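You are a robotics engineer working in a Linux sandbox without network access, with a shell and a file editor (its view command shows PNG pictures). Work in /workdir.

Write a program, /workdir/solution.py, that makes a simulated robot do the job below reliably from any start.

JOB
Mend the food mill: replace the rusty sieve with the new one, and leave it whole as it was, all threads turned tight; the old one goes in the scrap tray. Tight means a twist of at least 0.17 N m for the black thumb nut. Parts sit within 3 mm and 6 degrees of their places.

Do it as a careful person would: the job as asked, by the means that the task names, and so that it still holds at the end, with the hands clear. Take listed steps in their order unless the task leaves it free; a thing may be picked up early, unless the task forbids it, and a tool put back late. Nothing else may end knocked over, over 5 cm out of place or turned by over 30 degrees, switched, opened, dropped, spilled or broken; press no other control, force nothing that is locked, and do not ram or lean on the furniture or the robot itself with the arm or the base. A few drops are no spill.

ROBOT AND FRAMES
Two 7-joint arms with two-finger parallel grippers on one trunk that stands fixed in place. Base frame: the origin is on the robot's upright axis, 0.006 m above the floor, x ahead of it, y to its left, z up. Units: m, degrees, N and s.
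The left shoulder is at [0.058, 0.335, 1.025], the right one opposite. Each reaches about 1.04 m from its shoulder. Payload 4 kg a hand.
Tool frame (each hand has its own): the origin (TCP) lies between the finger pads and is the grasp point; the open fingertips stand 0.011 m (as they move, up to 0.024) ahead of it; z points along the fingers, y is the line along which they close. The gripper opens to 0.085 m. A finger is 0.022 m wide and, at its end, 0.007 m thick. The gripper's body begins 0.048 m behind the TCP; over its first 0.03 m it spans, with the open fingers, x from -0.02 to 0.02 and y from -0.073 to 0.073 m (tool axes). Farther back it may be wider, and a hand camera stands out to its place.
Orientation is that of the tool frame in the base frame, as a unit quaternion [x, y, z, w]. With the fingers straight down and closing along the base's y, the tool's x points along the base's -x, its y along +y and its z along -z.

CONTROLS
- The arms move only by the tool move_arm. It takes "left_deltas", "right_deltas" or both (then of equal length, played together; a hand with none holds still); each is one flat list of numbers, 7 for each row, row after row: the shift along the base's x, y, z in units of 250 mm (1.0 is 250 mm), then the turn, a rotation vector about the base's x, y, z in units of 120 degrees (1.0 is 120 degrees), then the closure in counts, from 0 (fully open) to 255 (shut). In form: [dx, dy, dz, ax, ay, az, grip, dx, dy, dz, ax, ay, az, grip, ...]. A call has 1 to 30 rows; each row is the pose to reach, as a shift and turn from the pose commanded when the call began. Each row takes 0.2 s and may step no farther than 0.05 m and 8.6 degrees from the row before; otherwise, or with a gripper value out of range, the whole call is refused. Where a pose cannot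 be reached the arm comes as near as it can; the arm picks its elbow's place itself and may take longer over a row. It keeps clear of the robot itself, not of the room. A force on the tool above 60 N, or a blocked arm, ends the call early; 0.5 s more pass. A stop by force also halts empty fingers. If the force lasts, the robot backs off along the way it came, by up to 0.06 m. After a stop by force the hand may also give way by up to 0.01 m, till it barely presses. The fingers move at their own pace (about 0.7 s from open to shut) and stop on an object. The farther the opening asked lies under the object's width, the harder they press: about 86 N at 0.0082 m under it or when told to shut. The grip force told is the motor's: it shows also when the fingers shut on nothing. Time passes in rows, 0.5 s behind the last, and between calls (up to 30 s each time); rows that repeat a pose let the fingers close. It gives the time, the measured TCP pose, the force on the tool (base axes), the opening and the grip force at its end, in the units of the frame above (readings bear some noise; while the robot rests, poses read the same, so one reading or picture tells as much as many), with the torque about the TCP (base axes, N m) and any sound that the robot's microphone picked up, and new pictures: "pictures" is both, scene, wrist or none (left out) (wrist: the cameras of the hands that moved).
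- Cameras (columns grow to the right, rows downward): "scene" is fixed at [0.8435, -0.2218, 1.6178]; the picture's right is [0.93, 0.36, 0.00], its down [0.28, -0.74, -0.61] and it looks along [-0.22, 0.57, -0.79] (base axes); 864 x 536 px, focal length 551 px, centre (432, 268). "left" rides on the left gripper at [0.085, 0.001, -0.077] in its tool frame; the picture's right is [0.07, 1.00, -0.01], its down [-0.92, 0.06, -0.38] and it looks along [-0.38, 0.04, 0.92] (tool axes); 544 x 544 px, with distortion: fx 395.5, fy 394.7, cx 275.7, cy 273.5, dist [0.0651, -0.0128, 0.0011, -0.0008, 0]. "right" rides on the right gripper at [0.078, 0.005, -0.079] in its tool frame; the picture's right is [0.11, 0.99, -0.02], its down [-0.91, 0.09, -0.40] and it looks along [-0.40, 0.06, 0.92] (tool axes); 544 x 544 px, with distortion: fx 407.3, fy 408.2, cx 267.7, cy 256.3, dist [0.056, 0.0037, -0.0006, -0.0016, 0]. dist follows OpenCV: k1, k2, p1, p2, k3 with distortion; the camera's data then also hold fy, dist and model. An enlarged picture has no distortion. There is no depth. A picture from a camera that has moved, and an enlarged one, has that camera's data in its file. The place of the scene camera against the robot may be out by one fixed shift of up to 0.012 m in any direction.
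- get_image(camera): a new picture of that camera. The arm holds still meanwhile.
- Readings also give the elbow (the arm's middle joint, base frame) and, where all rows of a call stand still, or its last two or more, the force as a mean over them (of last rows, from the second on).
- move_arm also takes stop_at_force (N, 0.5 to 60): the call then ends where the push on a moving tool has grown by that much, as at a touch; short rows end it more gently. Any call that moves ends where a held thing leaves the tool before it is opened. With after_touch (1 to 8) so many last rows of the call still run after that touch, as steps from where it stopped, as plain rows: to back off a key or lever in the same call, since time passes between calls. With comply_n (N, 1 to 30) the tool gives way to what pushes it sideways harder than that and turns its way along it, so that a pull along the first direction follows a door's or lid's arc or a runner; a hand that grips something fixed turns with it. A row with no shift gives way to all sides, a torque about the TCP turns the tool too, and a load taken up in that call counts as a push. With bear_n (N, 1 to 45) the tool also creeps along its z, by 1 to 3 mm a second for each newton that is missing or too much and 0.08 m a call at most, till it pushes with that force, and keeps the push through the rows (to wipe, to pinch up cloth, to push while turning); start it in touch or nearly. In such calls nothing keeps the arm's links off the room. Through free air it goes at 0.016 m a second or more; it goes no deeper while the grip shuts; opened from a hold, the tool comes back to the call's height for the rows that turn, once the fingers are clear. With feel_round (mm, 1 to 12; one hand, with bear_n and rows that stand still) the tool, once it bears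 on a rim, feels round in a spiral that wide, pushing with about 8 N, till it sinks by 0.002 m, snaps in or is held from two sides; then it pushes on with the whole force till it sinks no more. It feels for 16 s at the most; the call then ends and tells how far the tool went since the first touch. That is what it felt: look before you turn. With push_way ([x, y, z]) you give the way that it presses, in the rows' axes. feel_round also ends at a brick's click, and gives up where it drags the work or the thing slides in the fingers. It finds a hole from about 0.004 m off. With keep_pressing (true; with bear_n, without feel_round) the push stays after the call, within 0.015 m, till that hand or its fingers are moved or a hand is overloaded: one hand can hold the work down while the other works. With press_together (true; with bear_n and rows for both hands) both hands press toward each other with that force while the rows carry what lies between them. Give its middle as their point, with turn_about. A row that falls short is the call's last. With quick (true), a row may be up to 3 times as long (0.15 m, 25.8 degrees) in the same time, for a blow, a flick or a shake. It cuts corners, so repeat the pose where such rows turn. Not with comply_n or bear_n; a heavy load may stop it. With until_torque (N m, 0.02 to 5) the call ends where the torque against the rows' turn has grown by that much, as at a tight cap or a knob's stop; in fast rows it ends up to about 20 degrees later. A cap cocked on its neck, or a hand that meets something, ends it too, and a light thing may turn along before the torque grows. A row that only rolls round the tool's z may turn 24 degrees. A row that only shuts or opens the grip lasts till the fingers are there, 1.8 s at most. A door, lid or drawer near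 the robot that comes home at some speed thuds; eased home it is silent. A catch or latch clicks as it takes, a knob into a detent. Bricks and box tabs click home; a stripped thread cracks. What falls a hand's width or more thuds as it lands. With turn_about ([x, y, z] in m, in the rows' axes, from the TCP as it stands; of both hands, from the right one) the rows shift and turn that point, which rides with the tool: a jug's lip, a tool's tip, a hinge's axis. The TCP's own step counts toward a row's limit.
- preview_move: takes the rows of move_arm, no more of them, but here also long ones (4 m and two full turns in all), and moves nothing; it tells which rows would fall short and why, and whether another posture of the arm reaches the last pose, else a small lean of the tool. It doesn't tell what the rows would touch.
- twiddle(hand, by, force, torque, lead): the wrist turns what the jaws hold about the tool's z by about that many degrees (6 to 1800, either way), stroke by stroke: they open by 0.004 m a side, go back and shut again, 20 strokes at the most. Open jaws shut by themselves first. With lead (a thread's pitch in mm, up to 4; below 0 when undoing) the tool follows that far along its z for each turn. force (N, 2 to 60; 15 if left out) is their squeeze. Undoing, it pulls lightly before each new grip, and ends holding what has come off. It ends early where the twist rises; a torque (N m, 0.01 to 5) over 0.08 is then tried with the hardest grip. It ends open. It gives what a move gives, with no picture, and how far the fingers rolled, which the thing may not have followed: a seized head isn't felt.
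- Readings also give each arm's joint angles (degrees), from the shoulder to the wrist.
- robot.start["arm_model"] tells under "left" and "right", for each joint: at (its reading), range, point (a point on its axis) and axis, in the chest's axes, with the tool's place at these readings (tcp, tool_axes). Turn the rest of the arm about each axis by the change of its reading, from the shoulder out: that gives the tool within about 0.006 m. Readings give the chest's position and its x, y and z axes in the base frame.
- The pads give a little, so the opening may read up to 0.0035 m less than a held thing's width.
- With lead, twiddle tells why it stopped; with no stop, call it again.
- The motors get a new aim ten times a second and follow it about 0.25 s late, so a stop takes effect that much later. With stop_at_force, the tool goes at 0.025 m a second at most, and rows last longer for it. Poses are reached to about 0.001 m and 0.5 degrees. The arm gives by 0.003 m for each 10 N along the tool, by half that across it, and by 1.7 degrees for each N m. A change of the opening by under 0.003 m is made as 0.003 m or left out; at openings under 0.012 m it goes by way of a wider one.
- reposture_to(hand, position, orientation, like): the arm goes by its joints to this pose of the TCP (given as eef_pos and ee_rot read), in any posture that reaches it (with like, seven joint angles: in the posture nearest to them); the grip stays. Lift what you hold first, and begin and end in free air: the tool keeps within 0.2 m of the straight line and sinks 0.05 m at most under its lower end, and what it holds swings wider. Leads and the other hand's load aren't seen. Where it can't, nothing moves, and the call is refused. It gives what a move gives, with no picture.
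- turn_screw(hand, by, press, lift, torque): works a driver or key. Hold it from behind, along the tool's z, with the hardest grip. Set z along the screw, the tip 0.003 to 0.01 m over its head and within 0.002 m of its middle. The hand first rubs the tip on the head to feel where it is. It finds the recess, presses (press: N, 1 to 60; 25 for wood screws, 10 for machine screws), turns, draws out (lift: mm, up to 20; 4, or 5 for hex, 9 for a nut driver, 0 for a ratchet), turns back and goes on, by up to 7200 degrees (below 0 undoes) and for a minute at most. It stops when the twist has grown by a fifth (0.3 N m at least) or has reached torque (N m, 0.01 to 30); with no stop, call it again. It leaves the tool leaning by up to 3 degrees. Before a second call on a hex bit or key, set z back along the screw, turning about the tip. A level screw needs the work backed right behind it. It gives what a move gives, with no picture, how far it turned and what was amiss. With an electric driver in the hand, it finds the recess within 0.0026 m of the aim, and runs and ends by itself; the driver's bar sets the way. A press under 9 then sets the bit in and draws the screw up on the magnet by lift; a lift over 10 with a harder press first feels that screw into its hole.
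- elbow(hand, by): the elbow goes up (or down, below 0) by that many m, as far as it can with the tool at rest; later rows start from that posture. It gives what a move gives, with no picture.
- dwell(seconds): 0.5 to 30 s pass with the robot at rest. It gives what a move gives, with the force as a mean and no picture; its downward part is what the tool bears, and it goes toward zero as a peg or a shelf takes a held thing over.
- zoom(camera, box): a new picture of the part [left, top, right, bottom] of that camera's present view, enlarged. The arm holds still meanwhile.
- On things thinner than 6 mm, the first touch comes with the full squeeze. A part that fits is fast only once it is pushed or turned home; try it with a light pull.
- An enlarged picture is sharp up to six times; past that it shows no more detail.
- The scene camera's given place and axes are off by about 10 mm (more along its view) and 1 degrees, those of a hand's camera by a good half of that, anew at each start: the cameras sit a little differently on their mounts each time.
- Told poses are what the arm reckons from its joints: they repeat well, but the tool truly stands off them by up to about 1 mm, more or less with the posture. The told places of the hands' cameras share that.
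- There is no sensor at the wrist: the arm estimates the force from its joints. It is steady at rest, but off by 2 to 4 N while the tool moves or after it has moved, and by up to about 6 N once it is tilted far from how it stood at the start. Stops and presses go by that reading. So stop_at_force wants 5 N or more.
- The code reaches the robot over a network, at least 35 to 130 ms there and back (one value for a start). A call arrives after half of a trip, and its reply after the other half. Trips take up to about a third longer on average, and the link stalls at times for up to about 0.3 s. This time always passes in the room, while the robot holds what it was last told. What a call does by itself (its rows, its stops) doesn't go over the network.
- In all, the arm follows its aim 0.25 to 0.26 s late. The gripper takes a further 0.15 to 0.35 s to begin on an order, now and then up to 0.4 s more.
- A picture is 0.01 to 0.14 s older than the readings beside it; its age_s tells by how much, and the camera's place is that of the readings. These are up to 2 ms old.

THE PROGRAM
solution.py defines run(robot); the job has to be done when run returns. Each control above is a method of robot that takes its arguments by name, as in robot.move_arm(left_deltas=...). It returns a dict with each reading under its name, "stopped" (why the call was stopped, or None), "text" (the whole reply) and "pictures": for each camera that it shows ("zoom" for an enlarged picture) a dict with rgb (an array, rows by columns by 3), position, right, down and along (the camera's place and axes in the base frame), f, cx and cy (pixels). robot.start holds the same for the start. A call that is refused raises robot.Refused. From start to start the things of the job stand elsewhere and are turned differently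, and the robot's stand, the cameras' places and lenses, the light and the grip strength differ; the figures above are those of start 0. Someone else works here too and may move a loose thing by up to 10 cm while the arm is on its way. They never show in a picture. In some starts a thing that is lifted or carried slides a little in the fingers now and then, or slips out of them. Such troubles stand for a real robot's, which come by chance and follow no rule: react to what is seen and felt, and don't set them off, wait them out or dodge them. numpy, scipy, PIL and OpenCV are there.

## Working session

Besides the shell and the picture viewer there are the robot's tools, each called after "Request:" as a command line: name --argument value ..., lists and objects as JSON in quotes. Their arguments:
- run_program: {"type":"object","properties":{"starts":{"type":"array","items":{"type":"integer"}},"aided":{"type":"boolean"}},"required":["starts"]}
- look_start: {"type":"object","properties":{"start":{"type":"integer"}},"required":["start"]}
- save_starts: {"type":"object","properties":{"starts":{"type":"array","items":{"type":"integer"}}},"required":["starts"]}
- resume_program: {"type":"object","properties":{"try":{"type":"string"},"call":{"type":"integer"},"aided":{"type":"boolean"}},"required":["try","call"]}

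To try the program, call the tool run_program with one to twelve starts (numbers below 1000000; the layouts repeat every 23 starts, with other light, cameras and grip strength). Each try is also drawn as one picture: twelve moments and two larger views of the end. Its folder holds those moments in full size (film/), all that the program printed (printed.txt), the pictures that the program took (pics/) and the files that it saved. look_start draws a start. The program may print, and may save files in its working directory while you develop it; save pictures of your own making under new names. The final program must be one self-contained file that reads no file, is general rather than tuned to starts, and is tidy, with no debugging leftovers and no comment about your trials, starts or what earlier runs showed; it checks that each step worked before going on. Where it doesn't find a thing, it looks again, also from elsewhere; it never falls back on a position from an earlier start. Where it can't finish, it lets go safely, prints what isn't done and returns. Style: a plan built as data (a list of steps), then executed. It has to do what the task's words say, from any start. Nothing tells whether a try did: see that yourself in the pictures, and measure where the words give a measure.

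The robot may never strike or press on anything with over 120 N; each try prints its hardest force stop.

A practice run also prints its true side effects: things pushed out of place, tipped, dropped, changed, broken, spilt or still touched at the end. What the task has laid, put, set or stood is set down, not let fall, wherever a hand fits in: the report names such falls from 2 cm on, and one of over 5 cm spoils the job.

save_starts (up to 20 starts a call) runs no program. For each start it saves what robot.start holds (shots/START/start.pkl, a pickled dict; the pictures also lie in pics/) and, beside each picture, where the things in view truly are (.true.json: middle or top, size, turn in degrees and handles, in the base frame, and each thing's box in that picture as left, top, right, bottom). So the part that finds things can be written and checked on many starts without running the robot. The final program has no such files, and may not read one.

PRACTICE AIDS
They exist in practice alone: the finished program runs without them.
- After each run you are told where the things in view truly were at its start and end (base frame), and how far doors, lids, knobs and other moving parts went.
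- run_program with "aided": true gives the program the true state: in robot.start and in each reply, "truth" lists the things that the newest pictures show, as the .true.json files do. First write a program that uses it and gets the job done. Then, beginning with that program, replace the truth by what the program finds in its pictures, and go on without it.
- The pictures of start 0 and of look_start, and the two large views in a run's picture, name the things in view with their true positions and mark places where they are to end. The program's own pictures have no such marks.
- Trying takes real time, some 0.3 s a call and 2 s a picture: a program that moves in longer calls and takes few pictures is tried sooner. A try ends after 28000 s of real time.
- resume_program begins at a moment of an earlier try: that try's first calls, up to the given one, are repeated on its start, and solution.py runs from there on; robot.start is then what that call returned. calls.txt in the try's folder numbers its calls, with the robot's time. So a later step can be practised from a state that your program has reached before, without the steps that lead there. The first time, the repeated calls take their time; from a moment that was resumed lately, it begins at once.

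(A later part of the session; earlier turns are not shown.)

View /workdir/v/a.jpg

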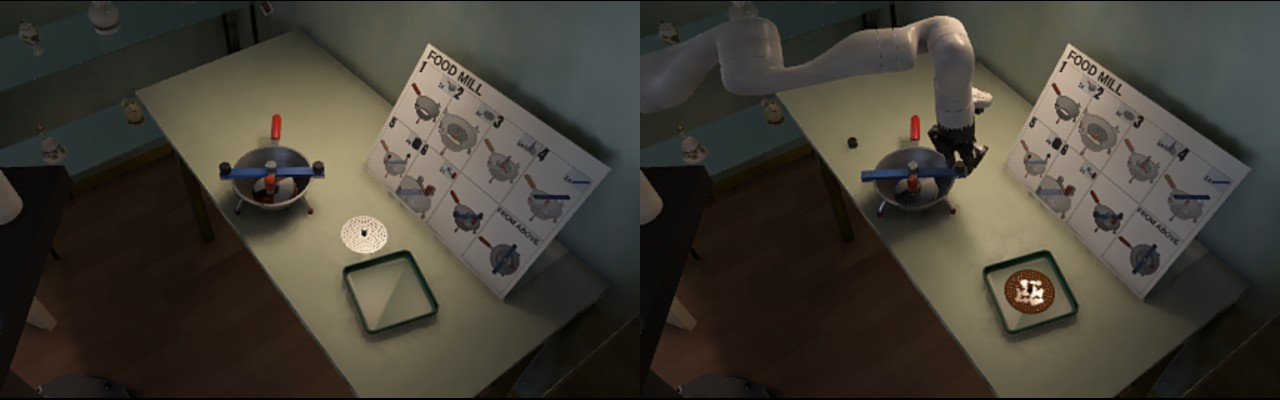

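```bash
cd /workdir && wc -l src/*.py && cat src/a_geom.py src/b_models.py src/c_view.py
```

```text
  221 src/a_geom.py
   96 src/b_models.py
  176 src/c_view.py
  141 src/d_find.py
   36 src/e_table.py
  136 src/f_arm.py
  256 src/g_bench.py
  339 src/h_job.py
 1401 total
"""Mend the food mill: swap its rusty sieve for the new one and screw it together again.

The crank is a tight push fit on the paddle's shaft and holds the bridge captive, so these
three are lifted out and put back as one unit, called the works below. Things are found by
fitting the edges of simple models to the pictures of the hand's camera.
"""
import dataclasses
import functools
import itertools

import cv2
import numpy as np
from scipy import ndimage
from scipy.optimize import least_squares
from scipy.spatial import ConvexHull, cKDTree
from scipy.spatial.transform import Rotation

EX, EY, UP = np.eye(3)


class Trouble(Exception):
    """A step did not work out."""


# ---------------------------------------------------------------------------------- geometry

def unit(v):
    return v / np.maximum(np.linalg.norm(v, axis=-1, keepdims=True), 1e-12)


def wrap(angle, period=360.0):
    return (angle + period / 2) % period - period / 2


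def bearing(v):
    return np.degrees(np.arctan2(v[1], v[0]))


def toward(angle):
    return np.array([np.cos(np.radians(angle)), np.sin(np.radians(angle)), 0.0])


def at_height(point, z):
    return np.array([point[0], point[1], z])


def apart(a, b):
    """Distance as seen from above."""
    return np.linalg.norm(np.asarray(a)[..., :2] - np.asarray(b)[..., :2], axis=-1)


def turn(vector):
    return Rotation.from_rotvec(vector, degrees=True).as_matrix()


def turn_between(start, end):
    return Rotation.from_matrix(end @ start.T).as_rotvec(degrees=True)


def angle_between(a, b):
    return np.degrees(np.arccos(np.clip(unit(a) @ unit(b), -1, 1)))


def swing(a, b):
    """The least turn that takes direction a to direction b."""
    return turn(unit(np.cross(a, b)) * angle_between(a, b))


class Pose:
    """A place p and axes R (as columns); calling it maps local points outward."""

    def __init__(self, p=(0, 0, 0), R=np.eye(3)):
        self.p, self.R = np.array(p, float), np.array(R, float)

    def __call__(self, points):
        return np.asarray(points) @ self.R.T + self.p

    def __mul__(self, other):
        return Pose(self(other.p), self.R @ other.R)

    def inverse(self):
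        return Pose(-self.R.T @ self.p, self.R.T)

    def moved(self, shift=(0, 0, 0), vector=None):
        return Pose(self.p + shift, self.R if vector is None else turn(vector) @ self.R)

    @property
    def axis(self):
        return self.R[:, 2]

    @property
    def yaw(self):
        return bearing(self.R[:, 0])

    @property
    def tilt(self):
        return angle_between(self.axis, UP)


def upright(point, yaw=0.0):
    return Pose(point, turn(UP * yaw))


# ------------------------------------------------------------------------------------ shapes

def ring(radius, z, sides=36, x=0.0, y=0.0):
    a = np.arange(sides) * 2 * np.pi / sides
    return np.c_[x + radius * np.cos(a), y + radius * np.sin(a), np.full(sides, z)]


class Shape:
    """Points along the edges of a body, with the normals of the two faces that meet there."""

    def __init__(self, edges, spacing, planes=None, corners=None):
        rows = []
        for a, b, one, other, sharp in edges:
            count = max(1, round(np.linalg.norm(b - a) / spacing))
            for t in (np.arange(count) + 0.5) / count:
                rows.append(np.r_[a + t * (b - a), unit(b - a), one, other, sharp])
        rows = np.array(rows).reshape(-1, 13)
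        self.points, self.tangents, self.one, self.other = np.split(rows[:, :12], 4, axis=1)
        self.sharp = rows[:, 12] > 0
        self.planes, self.corners = planes, corners

    def surface(self):
        points = np.vstack(np.linspace(self.corners, self.corners.mean(0), 10))
        return points[np.unique(np.round(points / 0.01), axis=0, return_index=True)[1]]

    def facing(self, eye):
        """Which points lie on the outline or on a crease turned to the eye."""
        ray = eye - self.points
        one, other = (ray * self.one).sum(1) > 0, (ray * self.other).sum(1) > 0
        return (one ^ other) | (one & self.sharp)

    def hides(self, points, eye):
        if self.planes is None:
            return np.zeros(len(points), bool)
        normals, offsets = self.planes[:, :3], self.planes[:, 3] + 0.0001
        here, there = points @ normals.T + offsets, eye @ normals.T + offsets
        crossing = here / np.where(here == there, 1e-12, here - there)
        enter = np.where(here > there, crossing, 0).max(1)
        leave = np.where(here < there, crossing, 1).min(1)
        return np.maximum(enter, 0) < leave


def solid(points, spacing=0.002, drawn=True):
    """The convex body round these points; one that is not drawn only hides others."""
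    hull = ConvexHull(points)
    edges = []
    for i, neighbours in enumerate(hull.neighbors if drawn else []):
        for k, j in enumerate(neighbours):
            one, other = hull.equations[i, :3], hull.equations[j, :3]
            if i < j and one @ other < 0.99999:
                a, b = hull.points[np.delete(hull.simplices[i], k)]
                edges.append((a, b, one, other, one @ other < 0.93))
    planes = np.unique(hull.equations.round(6) + 0.0, axis=0)
    return Shape(edges, spacing, planes, hull.points[hull.vertices])


def lathe(profile, sides=36, x=0.0, y=0.0, **options):
    return solid(np.vstack([ring(r, z, sides, x, y) for r, z in profile]), **options)


def block(xs, ys, zs, **options):
    return solid(np.array(list(itertools.product(xs, ys, zs))), **options)


def loops(*polygons, spacing=0.004):
    """Closed lines that show from every side."""
    return Shape([(a, b, UP, -UP, True) for points in polygons
                  for a, b in zip(points, np.roll(points, -1, axis=0))], spacing,
                 corners=np.vstack(polygons))


class Funnel(Shape):
    """The wall of a bowl, which hides what is behind it."""

    def __init__(self, bottom, top):
        super().__init__([], 1, corners=np.vstack([ring(*bottom), ring(*top)]))
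        self.bottom, self.top = bottom, top

    def hides(self, points, eye):
        inside = []
        for z in (np.maximum(points[:, 2], self.bottom[1]), self.top[1]):
            along = (z - points[:, 2]) / (eye[2] - points[:, 2])
            where = points + along[:, None] * (eye - points)
            wall = np.interp(z, (self.bottom[1], self.top[1]), (self.bottom[0], self.top[0]))
            inside.append(np.hypot(where[:, 0], where[:, 1]) < wall)
        return (inside[0] != inside[1]) & (points[:, 2] < self.top[1] - 0.001)


class Body:
    """Shapes at a pose, enlarged by a factor."""

    def __init__(self, shapes, pose, size=1.0):
        self.shapes, self.pose, self.size = shapes, pose, size

    def outward(self, points):
        return self.pose(np.asarray(points) * self.size)

    def inward(self, points):
        return (points - self.pose.p) @ self.pose.R / self.size

    def hides(self, points, eye):
        points, eye = self.inward(points), self.inward(eye)
        return np.any([shape.hides(points, eye) for shape in self.shapes], axis=0)

    def surface(self):
        """Points all over the body, about a centimetre apart."""
        return self.outward(np.vstack([shape.surface for shape in self.shapes]))

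    def edges(self, eye, others):
        """Local points and tangents of the edges that show from the eye."""
        facing = [(s, s.facing(self.inward(eye))) for s in self.shapes]
        points = np.vstack([s.points[keep] for s, keep in facing])
        tangents = np.vstack([s.tangents[keep] for s, keep in facing])
        hidden = np.any([other.hides(self.outward(points), eye) for other in others], axis=0)
        return points[~hidden], tangents[~hidden]


# ------------------------------------------------------------------------------------ models

def line(a, b, count=12):
    return np.linspace(a, b, count)


def rounded_square(half, radius, z):
    angles = [quarter + a for quarter in range(0, 360, 90) for a in (0, 30, 60, 90)]
    return np.array([toward(i // 4 * 90 + 45) * (half - radius) * 2 ** 0.5 + toward(a) * radius
                     + UP * z for i, a in enumerate(angles)])


@dataclasses.dataclass(eq=False)
class Kind:
    """What a sort of thing looks like and where it is held, at a size of one."""
    shapes: list
    period: float            # the turn after which it looks the same; 0 if it is round
    marks: dict              # colour: points that show it
    foot: float = 0.0        # height of its underside over its origin
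    grip: float = 0.0        # height to which the fingertips come down
    width: float = 0.0       # between the pads


# The bowl, bridge and crank share an origin: on the table under the axis of the whole mill.
RIM, SIEVE_SEAT, NUT_SEAT, STUD_OUT, STUD_TOP = 0.08, 0.02, 0.0905, 0.105, 0.101
PITCH, THREAD = 0.0011, 0.0065

BOWL = Kind(
    [loops(ring(0.088, RIM, 96), ring(0.094, RIM, 96)), Funnel((0.055, 0.02), (0.088, RIM)),
     *(block((-0.0126, 0.0126), (side * 0.093, side * 0.1184), (0.077, RIM)) for side in (1, -1)),
     block((-0.21, -0.119), (-0.012, 0.012), (0.072, 0.098), drawn=False),
     block((-0.12, -0.096), (-0.01, 0.01), (0.074, 0.08), drawn=False),
     *(lathe([(0.008, 0), (0.008, 0.04)], 8, *toward(a)[:2] * 0.1, drawn=False)
       for a in (60, 180, 300))],
    360, {"red": line((-0.2, 0, 0.087), (-0.128, 0, 0.083))})
STUD = Kind([lathe([(0.003, RIM), (0.003, 0.1), (0.0022, STUD_TOP)], 20, spacing=0.001)], 0, {})
BRIDGE = Kind(
    [block((-0.0108, 0.0108), (-0.1192, 0.1192), (RIM, 0.09), spacing=0.003),
     loops(*(ring(0.0045, 0.09, 24, y=side * STUD_OUT) for side in (1, -1)))],
    180, {"blue": np.vstack([line((0, side * 0.03, 0.088), (0, side * 0.088, 0.088), 8)
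                             for side in (1, -1)])}, foot=0.022)
CRANK = Kind(
    [lathe([(0.012, 0.092), (0.012, 0.112), (0.01, 0.114)]),
     lathe([(0.006, 0.095), (0.0115, 0.103), (0.0115, 0.1275), (0.006, 0.1336)], x=0.06),
     block((0, 0.066), (-0.0066, 0.0066), (0.092, 0.095)),
     lathe([(0.048, 0.023), (0.048, 0.045)], 16, drawn=False),
     lathe([(0.014, 0.023), (0.014, 0.055), (0.009, 0.079)], 12, drawn=False)],
    360, {"red": line((0.06, 0, 0.11), (0.06, 0, 0.13), 4)}, foot=0.022, grip=0.0955, width=0.024)
NUT = Kind(
    [lathe([(0.013, 0), (0.013, 0.018), (0.011, 0.02)], 10, spacing=0.0015)],
    36, {}, grip=0.0035, width=0.0255)
SIEVE = Kind(
    [lathe([(0.0522, 0), (0.0522, 0.002)], 72, spacing=0.004),
     lathe([(0.006, 0.002), (0.006, 0.022), (0.0042, 0.0235)], 24)],
    0, {"dotted": np.vstack([ring(0.025, 0.002, 10), ring(0.04, 0.002, 16)])},
    grip=0.006, width=0.012)
RUSTY_SIEVE = dataclasses.replace(SIEVE, marks={"rust": SIEVE.marks["dotted"]})
TRAY = Kind(
    [loops(rounded_square(0.0775, 0.012, 0.022))],
    90, {"green": np.vstack([ring(0.03, 0.004, 6), ring(0.06, 0.004, 12)])})
TRAY_FLOOR = 0.004


class Thing(Body):
    """A part of the job; its pose is None till it has been seen."""

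    def __init__(self, name, kind, pose=None, size=1.0):
        super().__init__(kind.shapes, pose, size)
        self.name, self.kind = name, kind
        self.visible = self.share = 0.0

    def at(self, pose, size=None):
        return Thing(self.name, self.kind, pose, size or self.size)

    @property
    def middle(self):
        return self.outward(UP * self.kind.grip)


def fingertip(opening):
    """How far the fingertips stand ahead of the TCP."""
    return np.interp(opening, (0, 0.025, 0.05, 0.07, 0.085), (0.0242, 0.0237, 0.021, 0.016, 0.011))


def fingers(tool, opening):
    """Both fingers with their links, a little stouter than they are."""
    tip, shapes = fingertip(opening), []
    for side in (1, -1):
        for levels in ([(0.0125, 0.009, 0.001), (0.0125, 0.015, -0.011), (0.0125, 0.017, -0.04)],
                       [(0.015, 0.017, -0.038), (0.02, 0.035, -0.048), (0.02, 0.04, -0.075)]):
            shapes.append(solid(np.array([
                (x, side * (opening / 2 + y), tip + z) for half, thick, z in levels
                for x in (-half, half) for y in (-0.0005, thick)]), drawn=False))
    return Body(shapes, tool)


# ---------------------------------------------------------------------------------- pictures

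def disc(radius):
    return cv2.getStructuringElement(cv2.MORPH_ELLIPSE, (2 * radius + 1,) * 2)


def told_camera(picture):
    axes = np.array([picture["right"], picture["down"], picture["along"]], float).T
    return Pose(picture["position"], Rotation.from_matrix(axes).as_matrix())


class View:
    """An undistorted picture; `error` is the camera's true pose relative to its told one."""

    def __init__(self, picture, error=Pose(), hand=()):
        self.rgb, self.f = picture["rgb"], picture["f"]
        self.centre = np.array([picture["cx"], picture["cy"]]) - 0.5
        self.told, self.error, self.hand = told_camera(picture), error, list(hand)

    @property
    def camera(self):
        return self.told * self.error

    def tones(self):
        """Colours on a scale that gives dark and bright edges a like strength."""
        return np.log(cv2.GaussianBlur(self.rgb.astype(np.float32), (0, 0), 0.8) + 60)

    def slopes(self):
        return [cv2.Scharr(self.tones, -1, dx, 1 - dx, scale=1 / 32) for dx in (1, 0)]

    def grain(self):
        return max(0.002, float(np.median(np.linalg.norm(np.dstack(self.slopes), axis=2))))

    @functools.lru_cache(maxsize=6)
    def edge_maps(self, blur):
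        """For each of twelve directions, how well an edge across it shows near each pixel."""
        gx, gy = self.slopes
        xx, xy, yy = (gx * gx).sum(2), (gx * gy).sum(2), (gy * gy).sum(2)
        strength = np.sqrt(np.hypot(xx - yy, 2 * xy))
        direction = np.arctan2(2 * xy, xx - yy) / 2
        crest = (strength / (cv2.dilate(strength, np.ones((3, 3))) + 1e-6)) ** 2
        worth = crest * strength ** 2 / (strength ** 2 + (6 * self.grain) ** 2)
        maps = [worth * np.cos(direction - np.float32(k * np.pi / 12)) ** 16 for k in range(12)]
        return np.array([cv2.GaussianBlur(cv2.dilate(m, disc(blur)), (0, 0), 0.4 + blur / 2)
                         for m in maps])

    def colours(self):
        """For each colour that marks a thing, how well each pixel shows it."""
        red, green, blue = np.log(np.exp(self.tones) - 50).transpose(2, 0, 1)
        ramps = {"red": (red - green, 0.55, 0.85), "blue": (blue - red, -0.1, 0.25),
                 "green": (green - np.maximum(red, blue), 0.05, 0.2),
                 "rust": (np.minimum(2 * (red - green), red - blue), 0.6, 1.0),
                 "dotted": (self.edge_maps(2).max(0) * (red - blue < 0.6), 0.3, 0.7)}
        return {name: np.clip((value - low) / (high - low), 0, 1)
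                for name, (value, low, high) in ramps.items()}

    def mask(self, bodies):
        """The pixels that these bodies cover."""
        mask = np.zeros(self.rgb.shape[:2], np.uint8)
        for body in bodies:
            for shape in body.shapes:
                pixels = np.clip(self.project(body.outward(shape.corners)), -2e4, 2e4)
                cv2.fillConvexPoly(mask, cv2.convexHull(pixels.astype(np.int32)), 1)
        return mask > 0

    def covered(self):
        return self.mask(self.hand)

    def cover(self, bodies):
        """Leave out from now on what these bodies hide."""
        self.covered = self.covered | self.mask(bodies)

    def sample(self, maps, pixels, unseen, *layer):
        """The values of a map at these pixels, and `unseen` where the picture does not tell."""
        u, v = (np.clip(pixels[..., k] + 0.5, 0, self.rgb.shape[1 - k] - 1).astype(int)
                for k in (0, 1))
        return np.where(self.within(pixels) & ~self.covered[v, u], maps[(*layer, v, u)], unseen)

    def project(self, points, camera=None):
        camera = camera or self.camera
        local = (points - camera.p) @ camera.R
        return self.centre + self.f * local[..., :2] / np.maximum(local[..., 2:], 1e-3)

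    def ray(self, pixels):
        flat = (np.asarray(pixels, float) - self.centre) / self.f
        return unit(np.concatenate([flat, np.ones_like(flat[..., :1])], -1) @ self.camera.R.T)

    def on_level(self, pixels, z):
        ray, eye = self.ray(pixels), self.camera.p
        return eye + ray * (z - eye[2]) / np.minimum(ray[..., 2:], -1e-3)

    def within(self, pixels, margin=2):
        u, v, (rows, columns) = pixels[..., 0], pixels[..., 1], self.rgb.shape[:2]
        return (u >= margin) & (v >= margin) & (u < columns - 1 - margin) & (v < rows - 1 - margin)

    def normals(self, points, tangents, camera=None):
        along = unit(self.project(points + 0.0002 * tangents, camera) - self.project(points, camera))
        return np.stack([along[..., 1], -along[..., 0]], axis=-1)

    def crossings(self, pixels, normals, span):
        """Offsets and worths of the edges met along each normal, within span pixels."""
        steps = np.arange(-span - 0.5, span + 0.75, 0.5)
        grid = (pixels[:, None] + steps[:, None] * normals[:, None]).astype(np.float32)
        gx, gy = (cv2.remap(g, grid, None, cv2.INTER_CUBIC) for g in self.slopes)
        light = np.exp(cv2.remap(self.tones, grid, None, cv2.INTER_CUBIC))
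        nx, ny = normals[:, None, :1], normals[:, None, 1:]
        across = np.linalg.norm(gx * nx + gy * ny, axis=2)[:, 1:-1]
        aslant = np.linalg.norm(gx * ny - gy * nx, axis=2)[:, 1:-1]
        linear = np.linalg.norm((gx * nx + gy * ny) * light, axis=2)
        before, here, after = linear[:, :-2], linear[:, 1:-1], linear[:, 2:]
        peak = ((here > before) & (here >= after) & (across > 2.5 * self.grain)
                & (aslant < 0.3 * across + self.grain))
        bend = np.minimum(before - 2 * here + after, -1e-9)
        offsets = steps[1:-1] + np.clip(0.25 * (before - after) / bend, -0.25, 0.25)
        return offsets, peak * across / (across + 10 * self.grain)


def fit(views, build, spreads, spans=(6, 3, 2), behind=(), calibrate=False):
    """Move the bodies that build(x) gives till their edges lie on those of the pictures.

    x starts at zero and is expected to stay within about `spreads`. With calibrate, its last
    six values correct the camera's pose. Returns x and, for each body, how many of its edge
    points should show and the share of them that the pictures confirm.
    """
    spreads = np.array(spreads, float)

    def state(x):
        change = Pose().moved(x[-6:-3], x[-3:]) if calibrate else Pose()
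        return build(x), [view.camera * change for view in views]

    def match(x, span):
        bodies, cameras = state(x)
        matches = []
        for (i, view), (j, body) in itertools.product(enumerate(views), enumerate(bodies)):
            local, tangents = body.edges(cameras[i].p, [*bodies, *behind, *view.hand])
            pixels = view.project(body.outward(local), cameras[i])
            keep = view.within(pixels, 3)
            if keep.any():
                local, pixels, tangents = local[keep], pixels[keep], tangents[keep]
                normals = view.normals(body.outward(local), tangents @ body.pose.R.T, cameras[i])
                matches.append((i, j, local, pixels, normals, *view.crossings(pixels, normals, span)))
        return matches

    def travel(x, matches):
        bodies, cameras = state(x)
        return np.concatenate([
            ((views[i].project(bodies[j].outward(local), cameras[i]) - pixels) * normals).sum(1)
            for i, j, local, pixels, normals, _, _ in matches])

    x = np.zeros(len(spreads))
    for span in spans:
        matches = match(x, span)
        if not matches:
            break
        offsets, worths = (np.vstack([m[k] for m in matches]) for k in (5, 6))
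        rates = np.array([travel(x + 0.01 * step, matches) for step in np.diag(spreads)]).T / 0.01
        rows, change = np.arange(len(offsets)), np.zeros(len(x))
        for width in span * np.array([0.7, 0.6, 0.5, 0.4, 0.35, 0.3]):
            weights = worths * np.exp(-0.5 * ((offsets - (rates @ change)[:, None]) / width) ** 2)
            best = weights.argmax(1)
            weighted = rates.T * weights[rows, best] * 0.15 / width ** 2
            change = np.linalg.solve(weighted @ rates + np.eye(len(x)),
                                     weighted @ offsets[rows, best] - x / spreads)
        x = x + change * spreads
    confirmed, visible = np.zeros((2, len(build(x))))
    for _, j, _, _, _, offsets, worths in match(x, 2):
        confirmed[j] += ((worths > 0) & (np.abs(offsets) < 1.1)).any(1).sum()
        visible[j] += len(offsets)
    return x, visible, confirmed / np.maximum(visible, 12)
```

```bash
cd /workdir && cat src/f_arm.py src/g_bench.py
```

```text
# --------------------------------------------------------------------------------------- arm

UPPER_ARM, FOREARM, HAND, REACH, WIDEST = 0.4208, 0.3143, 0.3095, 0.723, 0.085


def pointing(heading, lean):
    """The tool's axes with the camera toward the heading, and the fingers leaning that way."""
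    return turn(UP * heading) @ turn(-EY * lean) @ np.diag([1.0, -1.0, -1.0])


def between(start, end, share):
    return start.moved((end.p - start.p) * share, turn_between(start.R, end.R) * share)


def at_level(pose, other):
    return Pose(at_height(pose.p, other.p[2]), pose.R)


def orbit(pose, point, angle, rise=0.0):
    """The pose turned about the upright through the point."""
    return upright(point + UP * rise, angle) * pose.moved(-point)


class Arm:
    """One arm with its gripper and camera; `aim` is the pose that it was last told to take."""

    def __init__(self, robot, side):
        self.robot, self.side, self.reply = robot, side, robot.start
        self.sign = 1 if side == "left" else -1
        self.shoulder = np.array([0.06, 0.33 * self.sign, 1.025])
        self.aim, self.asked = self.pose, self.opening
        self.mount = self.pose.inverse() * told_camera(robot.start["pictures"][side])
        self.camera_error = Pose()

    def reading(self, name):
        return np.array(self.reply[f"{self.side}_{name}"], float)

    @property
    def pose(self):
        return Pose(self.reading("eef_pos"), Rotation.from_quat(self.reading("ee_rot")).as_matrix())

    @property
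    def opening(self):
        return float(self.reading("width"))

    def outward(self, point):
        return bearing(point - self.shoulder)

    def spare_reach(self, tool):
        return REACH - np.linalg.norm(tool.p - HAND * tool.axis - self.shoulder)

    def send(self, poses, **options):
        """Go through the poses, one to a row. True if the arm was not stopped on the way."""
        count = float(np.clip(255 * (1 - self.asked / WIDEST), 0, 255))
        for first in range(0, len(poses), 30):
            part = poses[first:first + 30]
            rows = [[*(pose.p - self.aim.p) / 0.25, *turn_between(self.aim.R, pose.R) / 120, count]
                    for pose in part]
            self.reply = self.robot.move_arm(**{f"{self.side}_deltas": np.ravel(rows).tolist()},
                                             **options)
            if "out of reach" in self.reply["text"]:
                self.aim = self.pose
                raise Trouble("a place is out of reach")
            if self.reply["stopped"]:
                self.aim = self.pose
                return False
            self.aim = part[-1]
        return True

    def grip(self, opening):
        if opening != self.asked:
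            self.asked = opening
            self.send([self.aim])

    def move(self, *legs, pace=0.045):
        """Go through free air; each leg is a list of poses, eased into and out of."""
        poses = [self.aim]
        for leg in legs:
            way = [poses[-1], *leg]
            marks = np.cumsum([0] + [max(np.linalg.norm(b.p - a.p) / pace, 1e-6,
                                         np.linalg.norm(turn_between(a.R, b.R)) / 8.4)
                                     for a, b in zip(way, leg)])
            strides = np.r_[0.4, np.ones(max(0, int(np.ceil(marks[-1] - 0.8)))), 0.4]
            if marks[-1] > 0.002:
                for at in np.interp(strides.cumsum() / strides.sum(), marks / marks[-1], range(len(way))):
                    i = min(int(at), len(leg) - 1)
                    poses.append(between(way[i], way[i + 1], at - i))
        if not self.send(poses[1:]):
            raise Trouble(f"the arm was stopped: {self.reply['stopped']}")

    def feel(self, goal, force=8):
        """Creep to the goal or to a touch. Returns how far above the goal the tool stays."""
        count = int(np.linalg.norm(goal.p - self.aim.p) / 0.003) + 1
        self.send([between(self.aim, goal, (i + 1) / count) for i in range(count)],
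                  stop_at_force=force)
        return self.pose.p[2] - goal.p[2]

    def screw(self, point, angle, lead=0.0, pace=23):
        """Turn about the upright through the point, rising by lead for each turn to the left."""
        if angle_between(self.aim.axis, -UP) > 0.5:
            pace = min(pace, 8.4)
        angles = np.linspace(0, angle, int(abs(angle) / pace) + 2)[1:]
        if not self.send([orbit(self.aim, point, a, lead * a / 360) for a in angles]):
            raise Trouble(f"the arm was stopped: {self.reply['stopped']}")

    def reposture(self, tool):
        """Take the pose with the elbow straight above the line from shoulder to wrist."""
        wrist = tool.p - HAND * tool.axis - self.shoulder
        span, heading = min(np.linalg.norm(wrist), REACH), bearing(wrist)
        elbow = np.arccos((span ** 2 - UPPER_ARM ** 2 - FOREARM ** 2) / (2 * UPPER_ARM * FOREARM))
        lift = angle_between(wrist, UP) - np.degrees(np.arcsin(FOREARM * np.sin(elbow) / span))
        like = [-self.sign * heading, lift, 0, np.degrees(elbow), 0,
                tool.tilt - lift - np.degrees(elbow), -self.sign * wrap(tool.yaw - heading)]
        try:
            self.reply = self.robot.reposture_to(
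                hand=self.side, position=tool.p.tolist(), like=np.array(like).tolist(),
                orientation=Rotation.from_matrix(tool.R).as_quat().tolist())
            self.aim = self.pose
        except self.robot.Refused:
            self.move(tool)

    def viewpoint(self, point, distance, lean=22, over=0):
        """The most upright pose in reach that sees the point so many degrees over the middle."""
        for lean in range(lean - over, 65, 2):
            R = pointing(self.outward(point), lean)
            tool = Pose(point - R @ self.mount(turn(EX * over) @ UP * distance), R)
            if self.spare_reach(tool) > 0.01:
                break
        return tool

    def view(self):
        rows, columns = self.robot.start["pictures"][self.side]["rgb"].shape[:2]
        reply = self.robot.zoom(camera=self.side, box=[0, 0, columns, rows])
        return View(reply["pictures"]["zoom"], self.camera_error, [fingers(self.pose, self.opening)])


# ------------------------------------------------------------------------ finding and handling

ROUGH_TABLE, ROUGH_SIZE = 0.72, 0.96      # only for aiming the first look
EASY_LEAN, STEEPEST_IN_BOWL = 20, 28
LIGHT, FIRM, HARDEST = 0.0025, 0.0055, 0.009      # how far under a thing's width the jaws are sent


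class Bench:
    """What is known of the things on the table, and the ways to find and handle them."""

    def __init__(self, robot):
        self.robot = robot
        self.arms = [Arm(robot, side) for side in ("left", "right")]
        self.arm = self.table = None
        self.bowl, self.bridge, self.crank = (
            Thing("bowl", BOWL), Thing("bridge", BRIDGE), Thing("crank", CRANK))
        self.studs = [Thing("stud", STUD), Thing("stud", STUD)]
        self.nuts = [Thing("thumb nut", NUT), Thing("thumb nut", NUT)]
        self.old, self.new = Thing("rusty sieve", RUSTY_SIEVE), Thing("new sieve", SIEVE)
        self.tray = Thing("scrap tray", TRAY)
        self.works = [self.crank, self.bridge]
        self.mill = [self.bowl, *self.works, *self.studs, *self.nuts, self.old]
        self.things = [*self.mill, self.new, self.tray]
        self.load = {}      # thing in the hand: its pose in the tool's frame

    @property
    def held(self):
        return next(iter(self.load), None)

    # Looking

    def others(self, things):
        return [thing for thing in self.things if thing.pose and thing not in things]

    def note(self, things, seen):
        """Take over the poses seen; the rest of the mill goes with the bowl."""
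        if self.bowl in things:
            change = seen[things.index(self.bowl)].pose * self.bowl.pose.inverse()
            for part in self.mill:
                part.pose = change * part.pose
        for thing, sighting in zip(things, seen):
            thing.pose, thing.size, thing.share = sighting.pose, sighting.size, sighting.share

    def group_of(self, thing):
        """The things by which this one is found."""
        if thing in self.mill:
            return [part for part in (self.bowl, self.bridge, *self.studs) if part in self.mill]
        return self.works if thing in self.works else [thing]

    def sight(self, view, thing, radius=0.015):
        """Find the thing in the picture, within radius of where it was last."""
        group = self.group_of(thing)
        twist = group[0].kind.period / 2
        if twist > 45 and radius < 0.05:
            twist = 8
        own = [freedom(0.0003, twist=0.3 if part in self.mill else 5) * (part is self.bridge)
               for part in group]
        ignored = self.mill if thing in self.mill and radius > 0.05 else group
        growth = 0.1 * (thing is self.tray and not self.load)
        seen = locate(view, group, radius, twist, growth, self.others(ignored), own)
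        if seen and thing not in self.mill and apart(seen[0].pose.p, self.bowl.pose.p) < 0.06:
            return False
        if seen:
            self.note(group, seen)
        return bool(seen)

    def overlook(self, point):
        """A picture of the table round the point from high above."""
        self.travel(self.arm.viewpoint(at_height(point, self.table.height), 0.44, over=20 * bool(self.load)))
        view = self.look()
        if not self.load:
            self.table.update(view)
        return view

    def sweep(self):
        """Look down on each part of the table in turn, and give the pictures."""
        cells = self.table.cells
        left = apart(cells, self.arm.shoulder) < 1.0
        for _ in range(7):
            gain = ndimage.uniform_filter((left & self.table.bare) * 1.0, 60) * self.table.bare
            gain *= (apart(cells, self.arm.shoulder) < 0.9) * (0.6 - apart(cells, self.bowl.pose.p))
            if gain.max() < 0.015:
                return
            point = cells[np.unravel_index(gain.argmax(), gain.shape)]
            left &= apart(cells, point) > 0.22
            yield self.overlook(point), point

    def seek(self, thing):
        """Find a thing that is not where it was: from above that place, then from elsewhere."""
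        if thing.pose and self.sight(self.overlook(self.group_of(thing)[0].pose.p), thing, 0.16):
            return
        for view, point in self.sweep():
            if self.sight_anew(view, thing, point):
                return
        raise Trouble(f"the {thing.name} is not to be seen")

    def sight_anew(self, view, thing, point):
        group = self.group_of(thing)
        before = [part.at(part.pose) for part in group]
        self.note(group, [part.at(upright(point - UP * group[0].kind.foot * part.size))
                          for part in group])
        if self.sight(view, thing, 0.3):
            return True
        self.note(group, before)
        return False

    def inspect(self, thing, hover):
        """Go to the pose that hover() gives and find the thing from there. Returns the picture."""
        for _ in range(3):
            self.travel(hover())
            view = self.look()
            if self.sight(view, thing):
                return view
            self.seek(thing)
        raise Trouble(f"the {thing.name} does not show clearly from near")

    def look(self):
        """A picture, from which the pose of what is held is taken anew."""
        view, tool = self.arm.view(), self.arm.pose
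        if self.load:
            held = [thing.at(tool * pose) for thing, pose in self.load.items()]
            own = [freedom(0.0002, 0.0005, 0.3, 3) * (thing is self.bridge) for thing in self.load]
            twist = 2 * (held[0].kind.period > 0)
            seen = refine([view], held, freedom(0.0007, 0.0002, 0.5, twist), own, spans=(6, 3, 2))
            if credit(seen) < 0.7:
                slid, = search(view, held, 0.012, 25, axis=tool.R[:, 1])
                slid = refine([view], slid, freedom(0.002, 0.002, 3, 2 * twist), own)
                seen = slid if credit(slid) > credit(seen) + 0.1 else seen
            self.note(list(self.load), seen)
            self.load = {thing: tool.inverse() * thing.pose for thing in self.load}
            view.cover(self.load)
        return view

    # Moving

    def travel(self, goal):
        """Go to the pose over whatever stands between, no higher than is needed."""
        arm, start = self.arm, self.arm.aim
        parts = [fingers(Pose(), arm.opening), *(thing.at(pose) for thing, pose in self.load.items())]
        carried = np.vstack([part.surface() for part in parts] + [arm.mount(ring(0.035, 0.02, 8))])
        swerve = (wrap(goal.yaw - arm.outward(goal.p)) - wrap(start.yaw - arm.outward(start.p))
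                  + wrap(arm.outward(goal.p) - arm.outward(start.p)))
        way = [between(start, goal.moved(vector=-UP * swerve), share).moved(vector=UP * swerve * share)
               for share in np.linspace(0, 1, 21)]
        standing = np.vstack([thing.surface() for thing in self.others(self.load)])
        level = -np.inf
        for pose in way if apart(start.p, goal.p) > 0.01 or abs(swerve) > 20 else ():
            points = pose(carried)
            under = np.where(apart(points[:, None], standing) < 0.025, standing[:, 2], self.table.height)
            level = max(level, pose.p[2] + 0.012 + (under.max(1) - points[:, 2]).max())
        for pose in way:
            pose.p[2] = max(pose.p[2], level)
        arm.move([way[0]], way[1:], [goal], pace=0.025 if self.load else 0.045)
        self.check_load()

    def check_load(self):
        for thing, pose in self.load.items():
            thing.pose = self.arm.pose * pose
        if self.load and not self.pinches(self.held):
            lost, self.load = self.held, {}
            raise Trouble(f"the {lost.name} has slipped out of the fingers")

    def pinches(self, thing):
        return (abs(self.arm.opening - thing.kind.width * thing.size) < 0.002
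                and self.arm.reading("grip_force") > 8)

    def grasp(self, thing, lean, swerve=0.0, rise=0.0):
        """The tool's pose for holding an upright thing; a nut is taken by two of its flats."""
        heading = self.arm.outward(thing.pose.p) + swerve
        if thing.kind is NUT:
            heading += wrap(thing.pose.yaw - heading, NUT.period)
        R = pointing(heading, lean)
        height = 0.008 * np.cos(np.radians(lean)) + 0.011 * np.sin(np.radians(lean)) + rise
        return Pose(thing.middle + UP * height - R[:, 2] * (fingertip(thing.kind.width) - 0.008), R)

    def lean_for(self, thing, least=EASY_LEAN, swerve=0.0):
        """The least lean with which the hand gets to the thing and a little above it."""
        for lean in range(least, 60):
            if self.arm.spare_reach(self.grasp(thing, lean, swerve, 0.03)) > 0:
                return lean
        raise Trouble(f"the {thing.name} is out of reach")

    def open_round(self, thing):
        self.arm.grip(thing.kind.width * thing.size + 0.011)

    def squeeze(self, thing, by=FIRM):
        self.arm.grip(thing.kind.width * thing.size - by)
        if not self.pinches(thing):
            raise Trouble(f"the fingers have missed the {thing.name}")

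    def reach_round(self, thing, tool):
        """Bring the open fingers straight down to both sides of the thing."""
        self.arm.move([tool.moved(UP * 0.024)])
        if self.arm.feel(tool) > 0.003:
            raise Trouble(f"something is in the way at the {thing.name}")

    def take(self, things, tool, squeeze=FIRM):
        self.reach_round(things[0], tool)
        self.squeeze(things[0], squeeze)
        self.hold(things)

    def hold(self, things):
        self.load = {thing: self.arm.pose.inverse() * thing.pose for thing in things}
        self.mill = [part for part in self.mill if part not in things]

    def lift(self, by):
        self.arm.move([self.arm.aim.moved(UP * by)], pace=0.012)
        self.check_load()

    def holding_at(self, place, swerve=0.0):
        """The tool's pose that stands what it holds upright at the place."""
        held = self.load[self.held]
        R = pointing(self.arm.outward(place) + swerve, 0)
        R = swing(R @ held.axis, UP) @ R
        return Pose(place - R @ held.p, R)

    def lower(self, tool, slow=0.008):
        """Bring what is held down to rest, the last part of the way by feel."""
        self.arm.move([at_level(tool, self.arm.aim)], [tool.moved(UP * slow)], pace=0.02)
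        short = self.arm.feel(tool)
        self.check_load()
        return short < 0.003

    def let_go(self):
        thing, self.load = self.held, {}
        self.open_round(thing)
        self.lift(0.03)

    def free_spot(self, footprint):
        """The roomiest place in reach for a footprint of discs (offset outward, radius)."""
        arm, table = self.arm, self.table
        spots = table.cells[::2, ::2][table.bare[::2, ::2]]
        spots = spots[apart(spots, self.bowl.pose.p) < 0.5]
        standing = cKDTree(np.vstack([thing.surface() for thing in self.others(self.load)])[:, :2])
        outward = unit((spots - arm.shoulder) * (1, 1, 0))
        room = [[arm.spare_reach(self.holding_at(spot + UP * 0.12)) + 0.02 for spot in spots]]
        for offset, radius in footprint:
            centres = spots + offset * outward
            room += [table.margin(centres) - radius, standing.query(centres[:, :2])[0] - radius - 0.02]
        room = np.where(np.array(room[0]) > 0.02, np.min(room, axis=0), -1)
        best = (np.minimum(room, 0.03) - 0.1 * apart(spots, arm.aim.p)).argmax()
        if room[best] < -0.02:
            raise Trouble("there is no room on the table")
        return spots[best]

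    def park(self, footprint):
        """Stand what is held on a bare part of the table."""
        thing = self.held
        place = self.free_spot(footprint) - UP * thing.kind.foot * thing.size
        self.travel(self.holding_at(place + UP * 0.018))
        self.look()
        if not self.lower(self.holding_at(place)):
            raise Trouble(f"the {thing.name} does not come down to the table")
        self.let_go()
```

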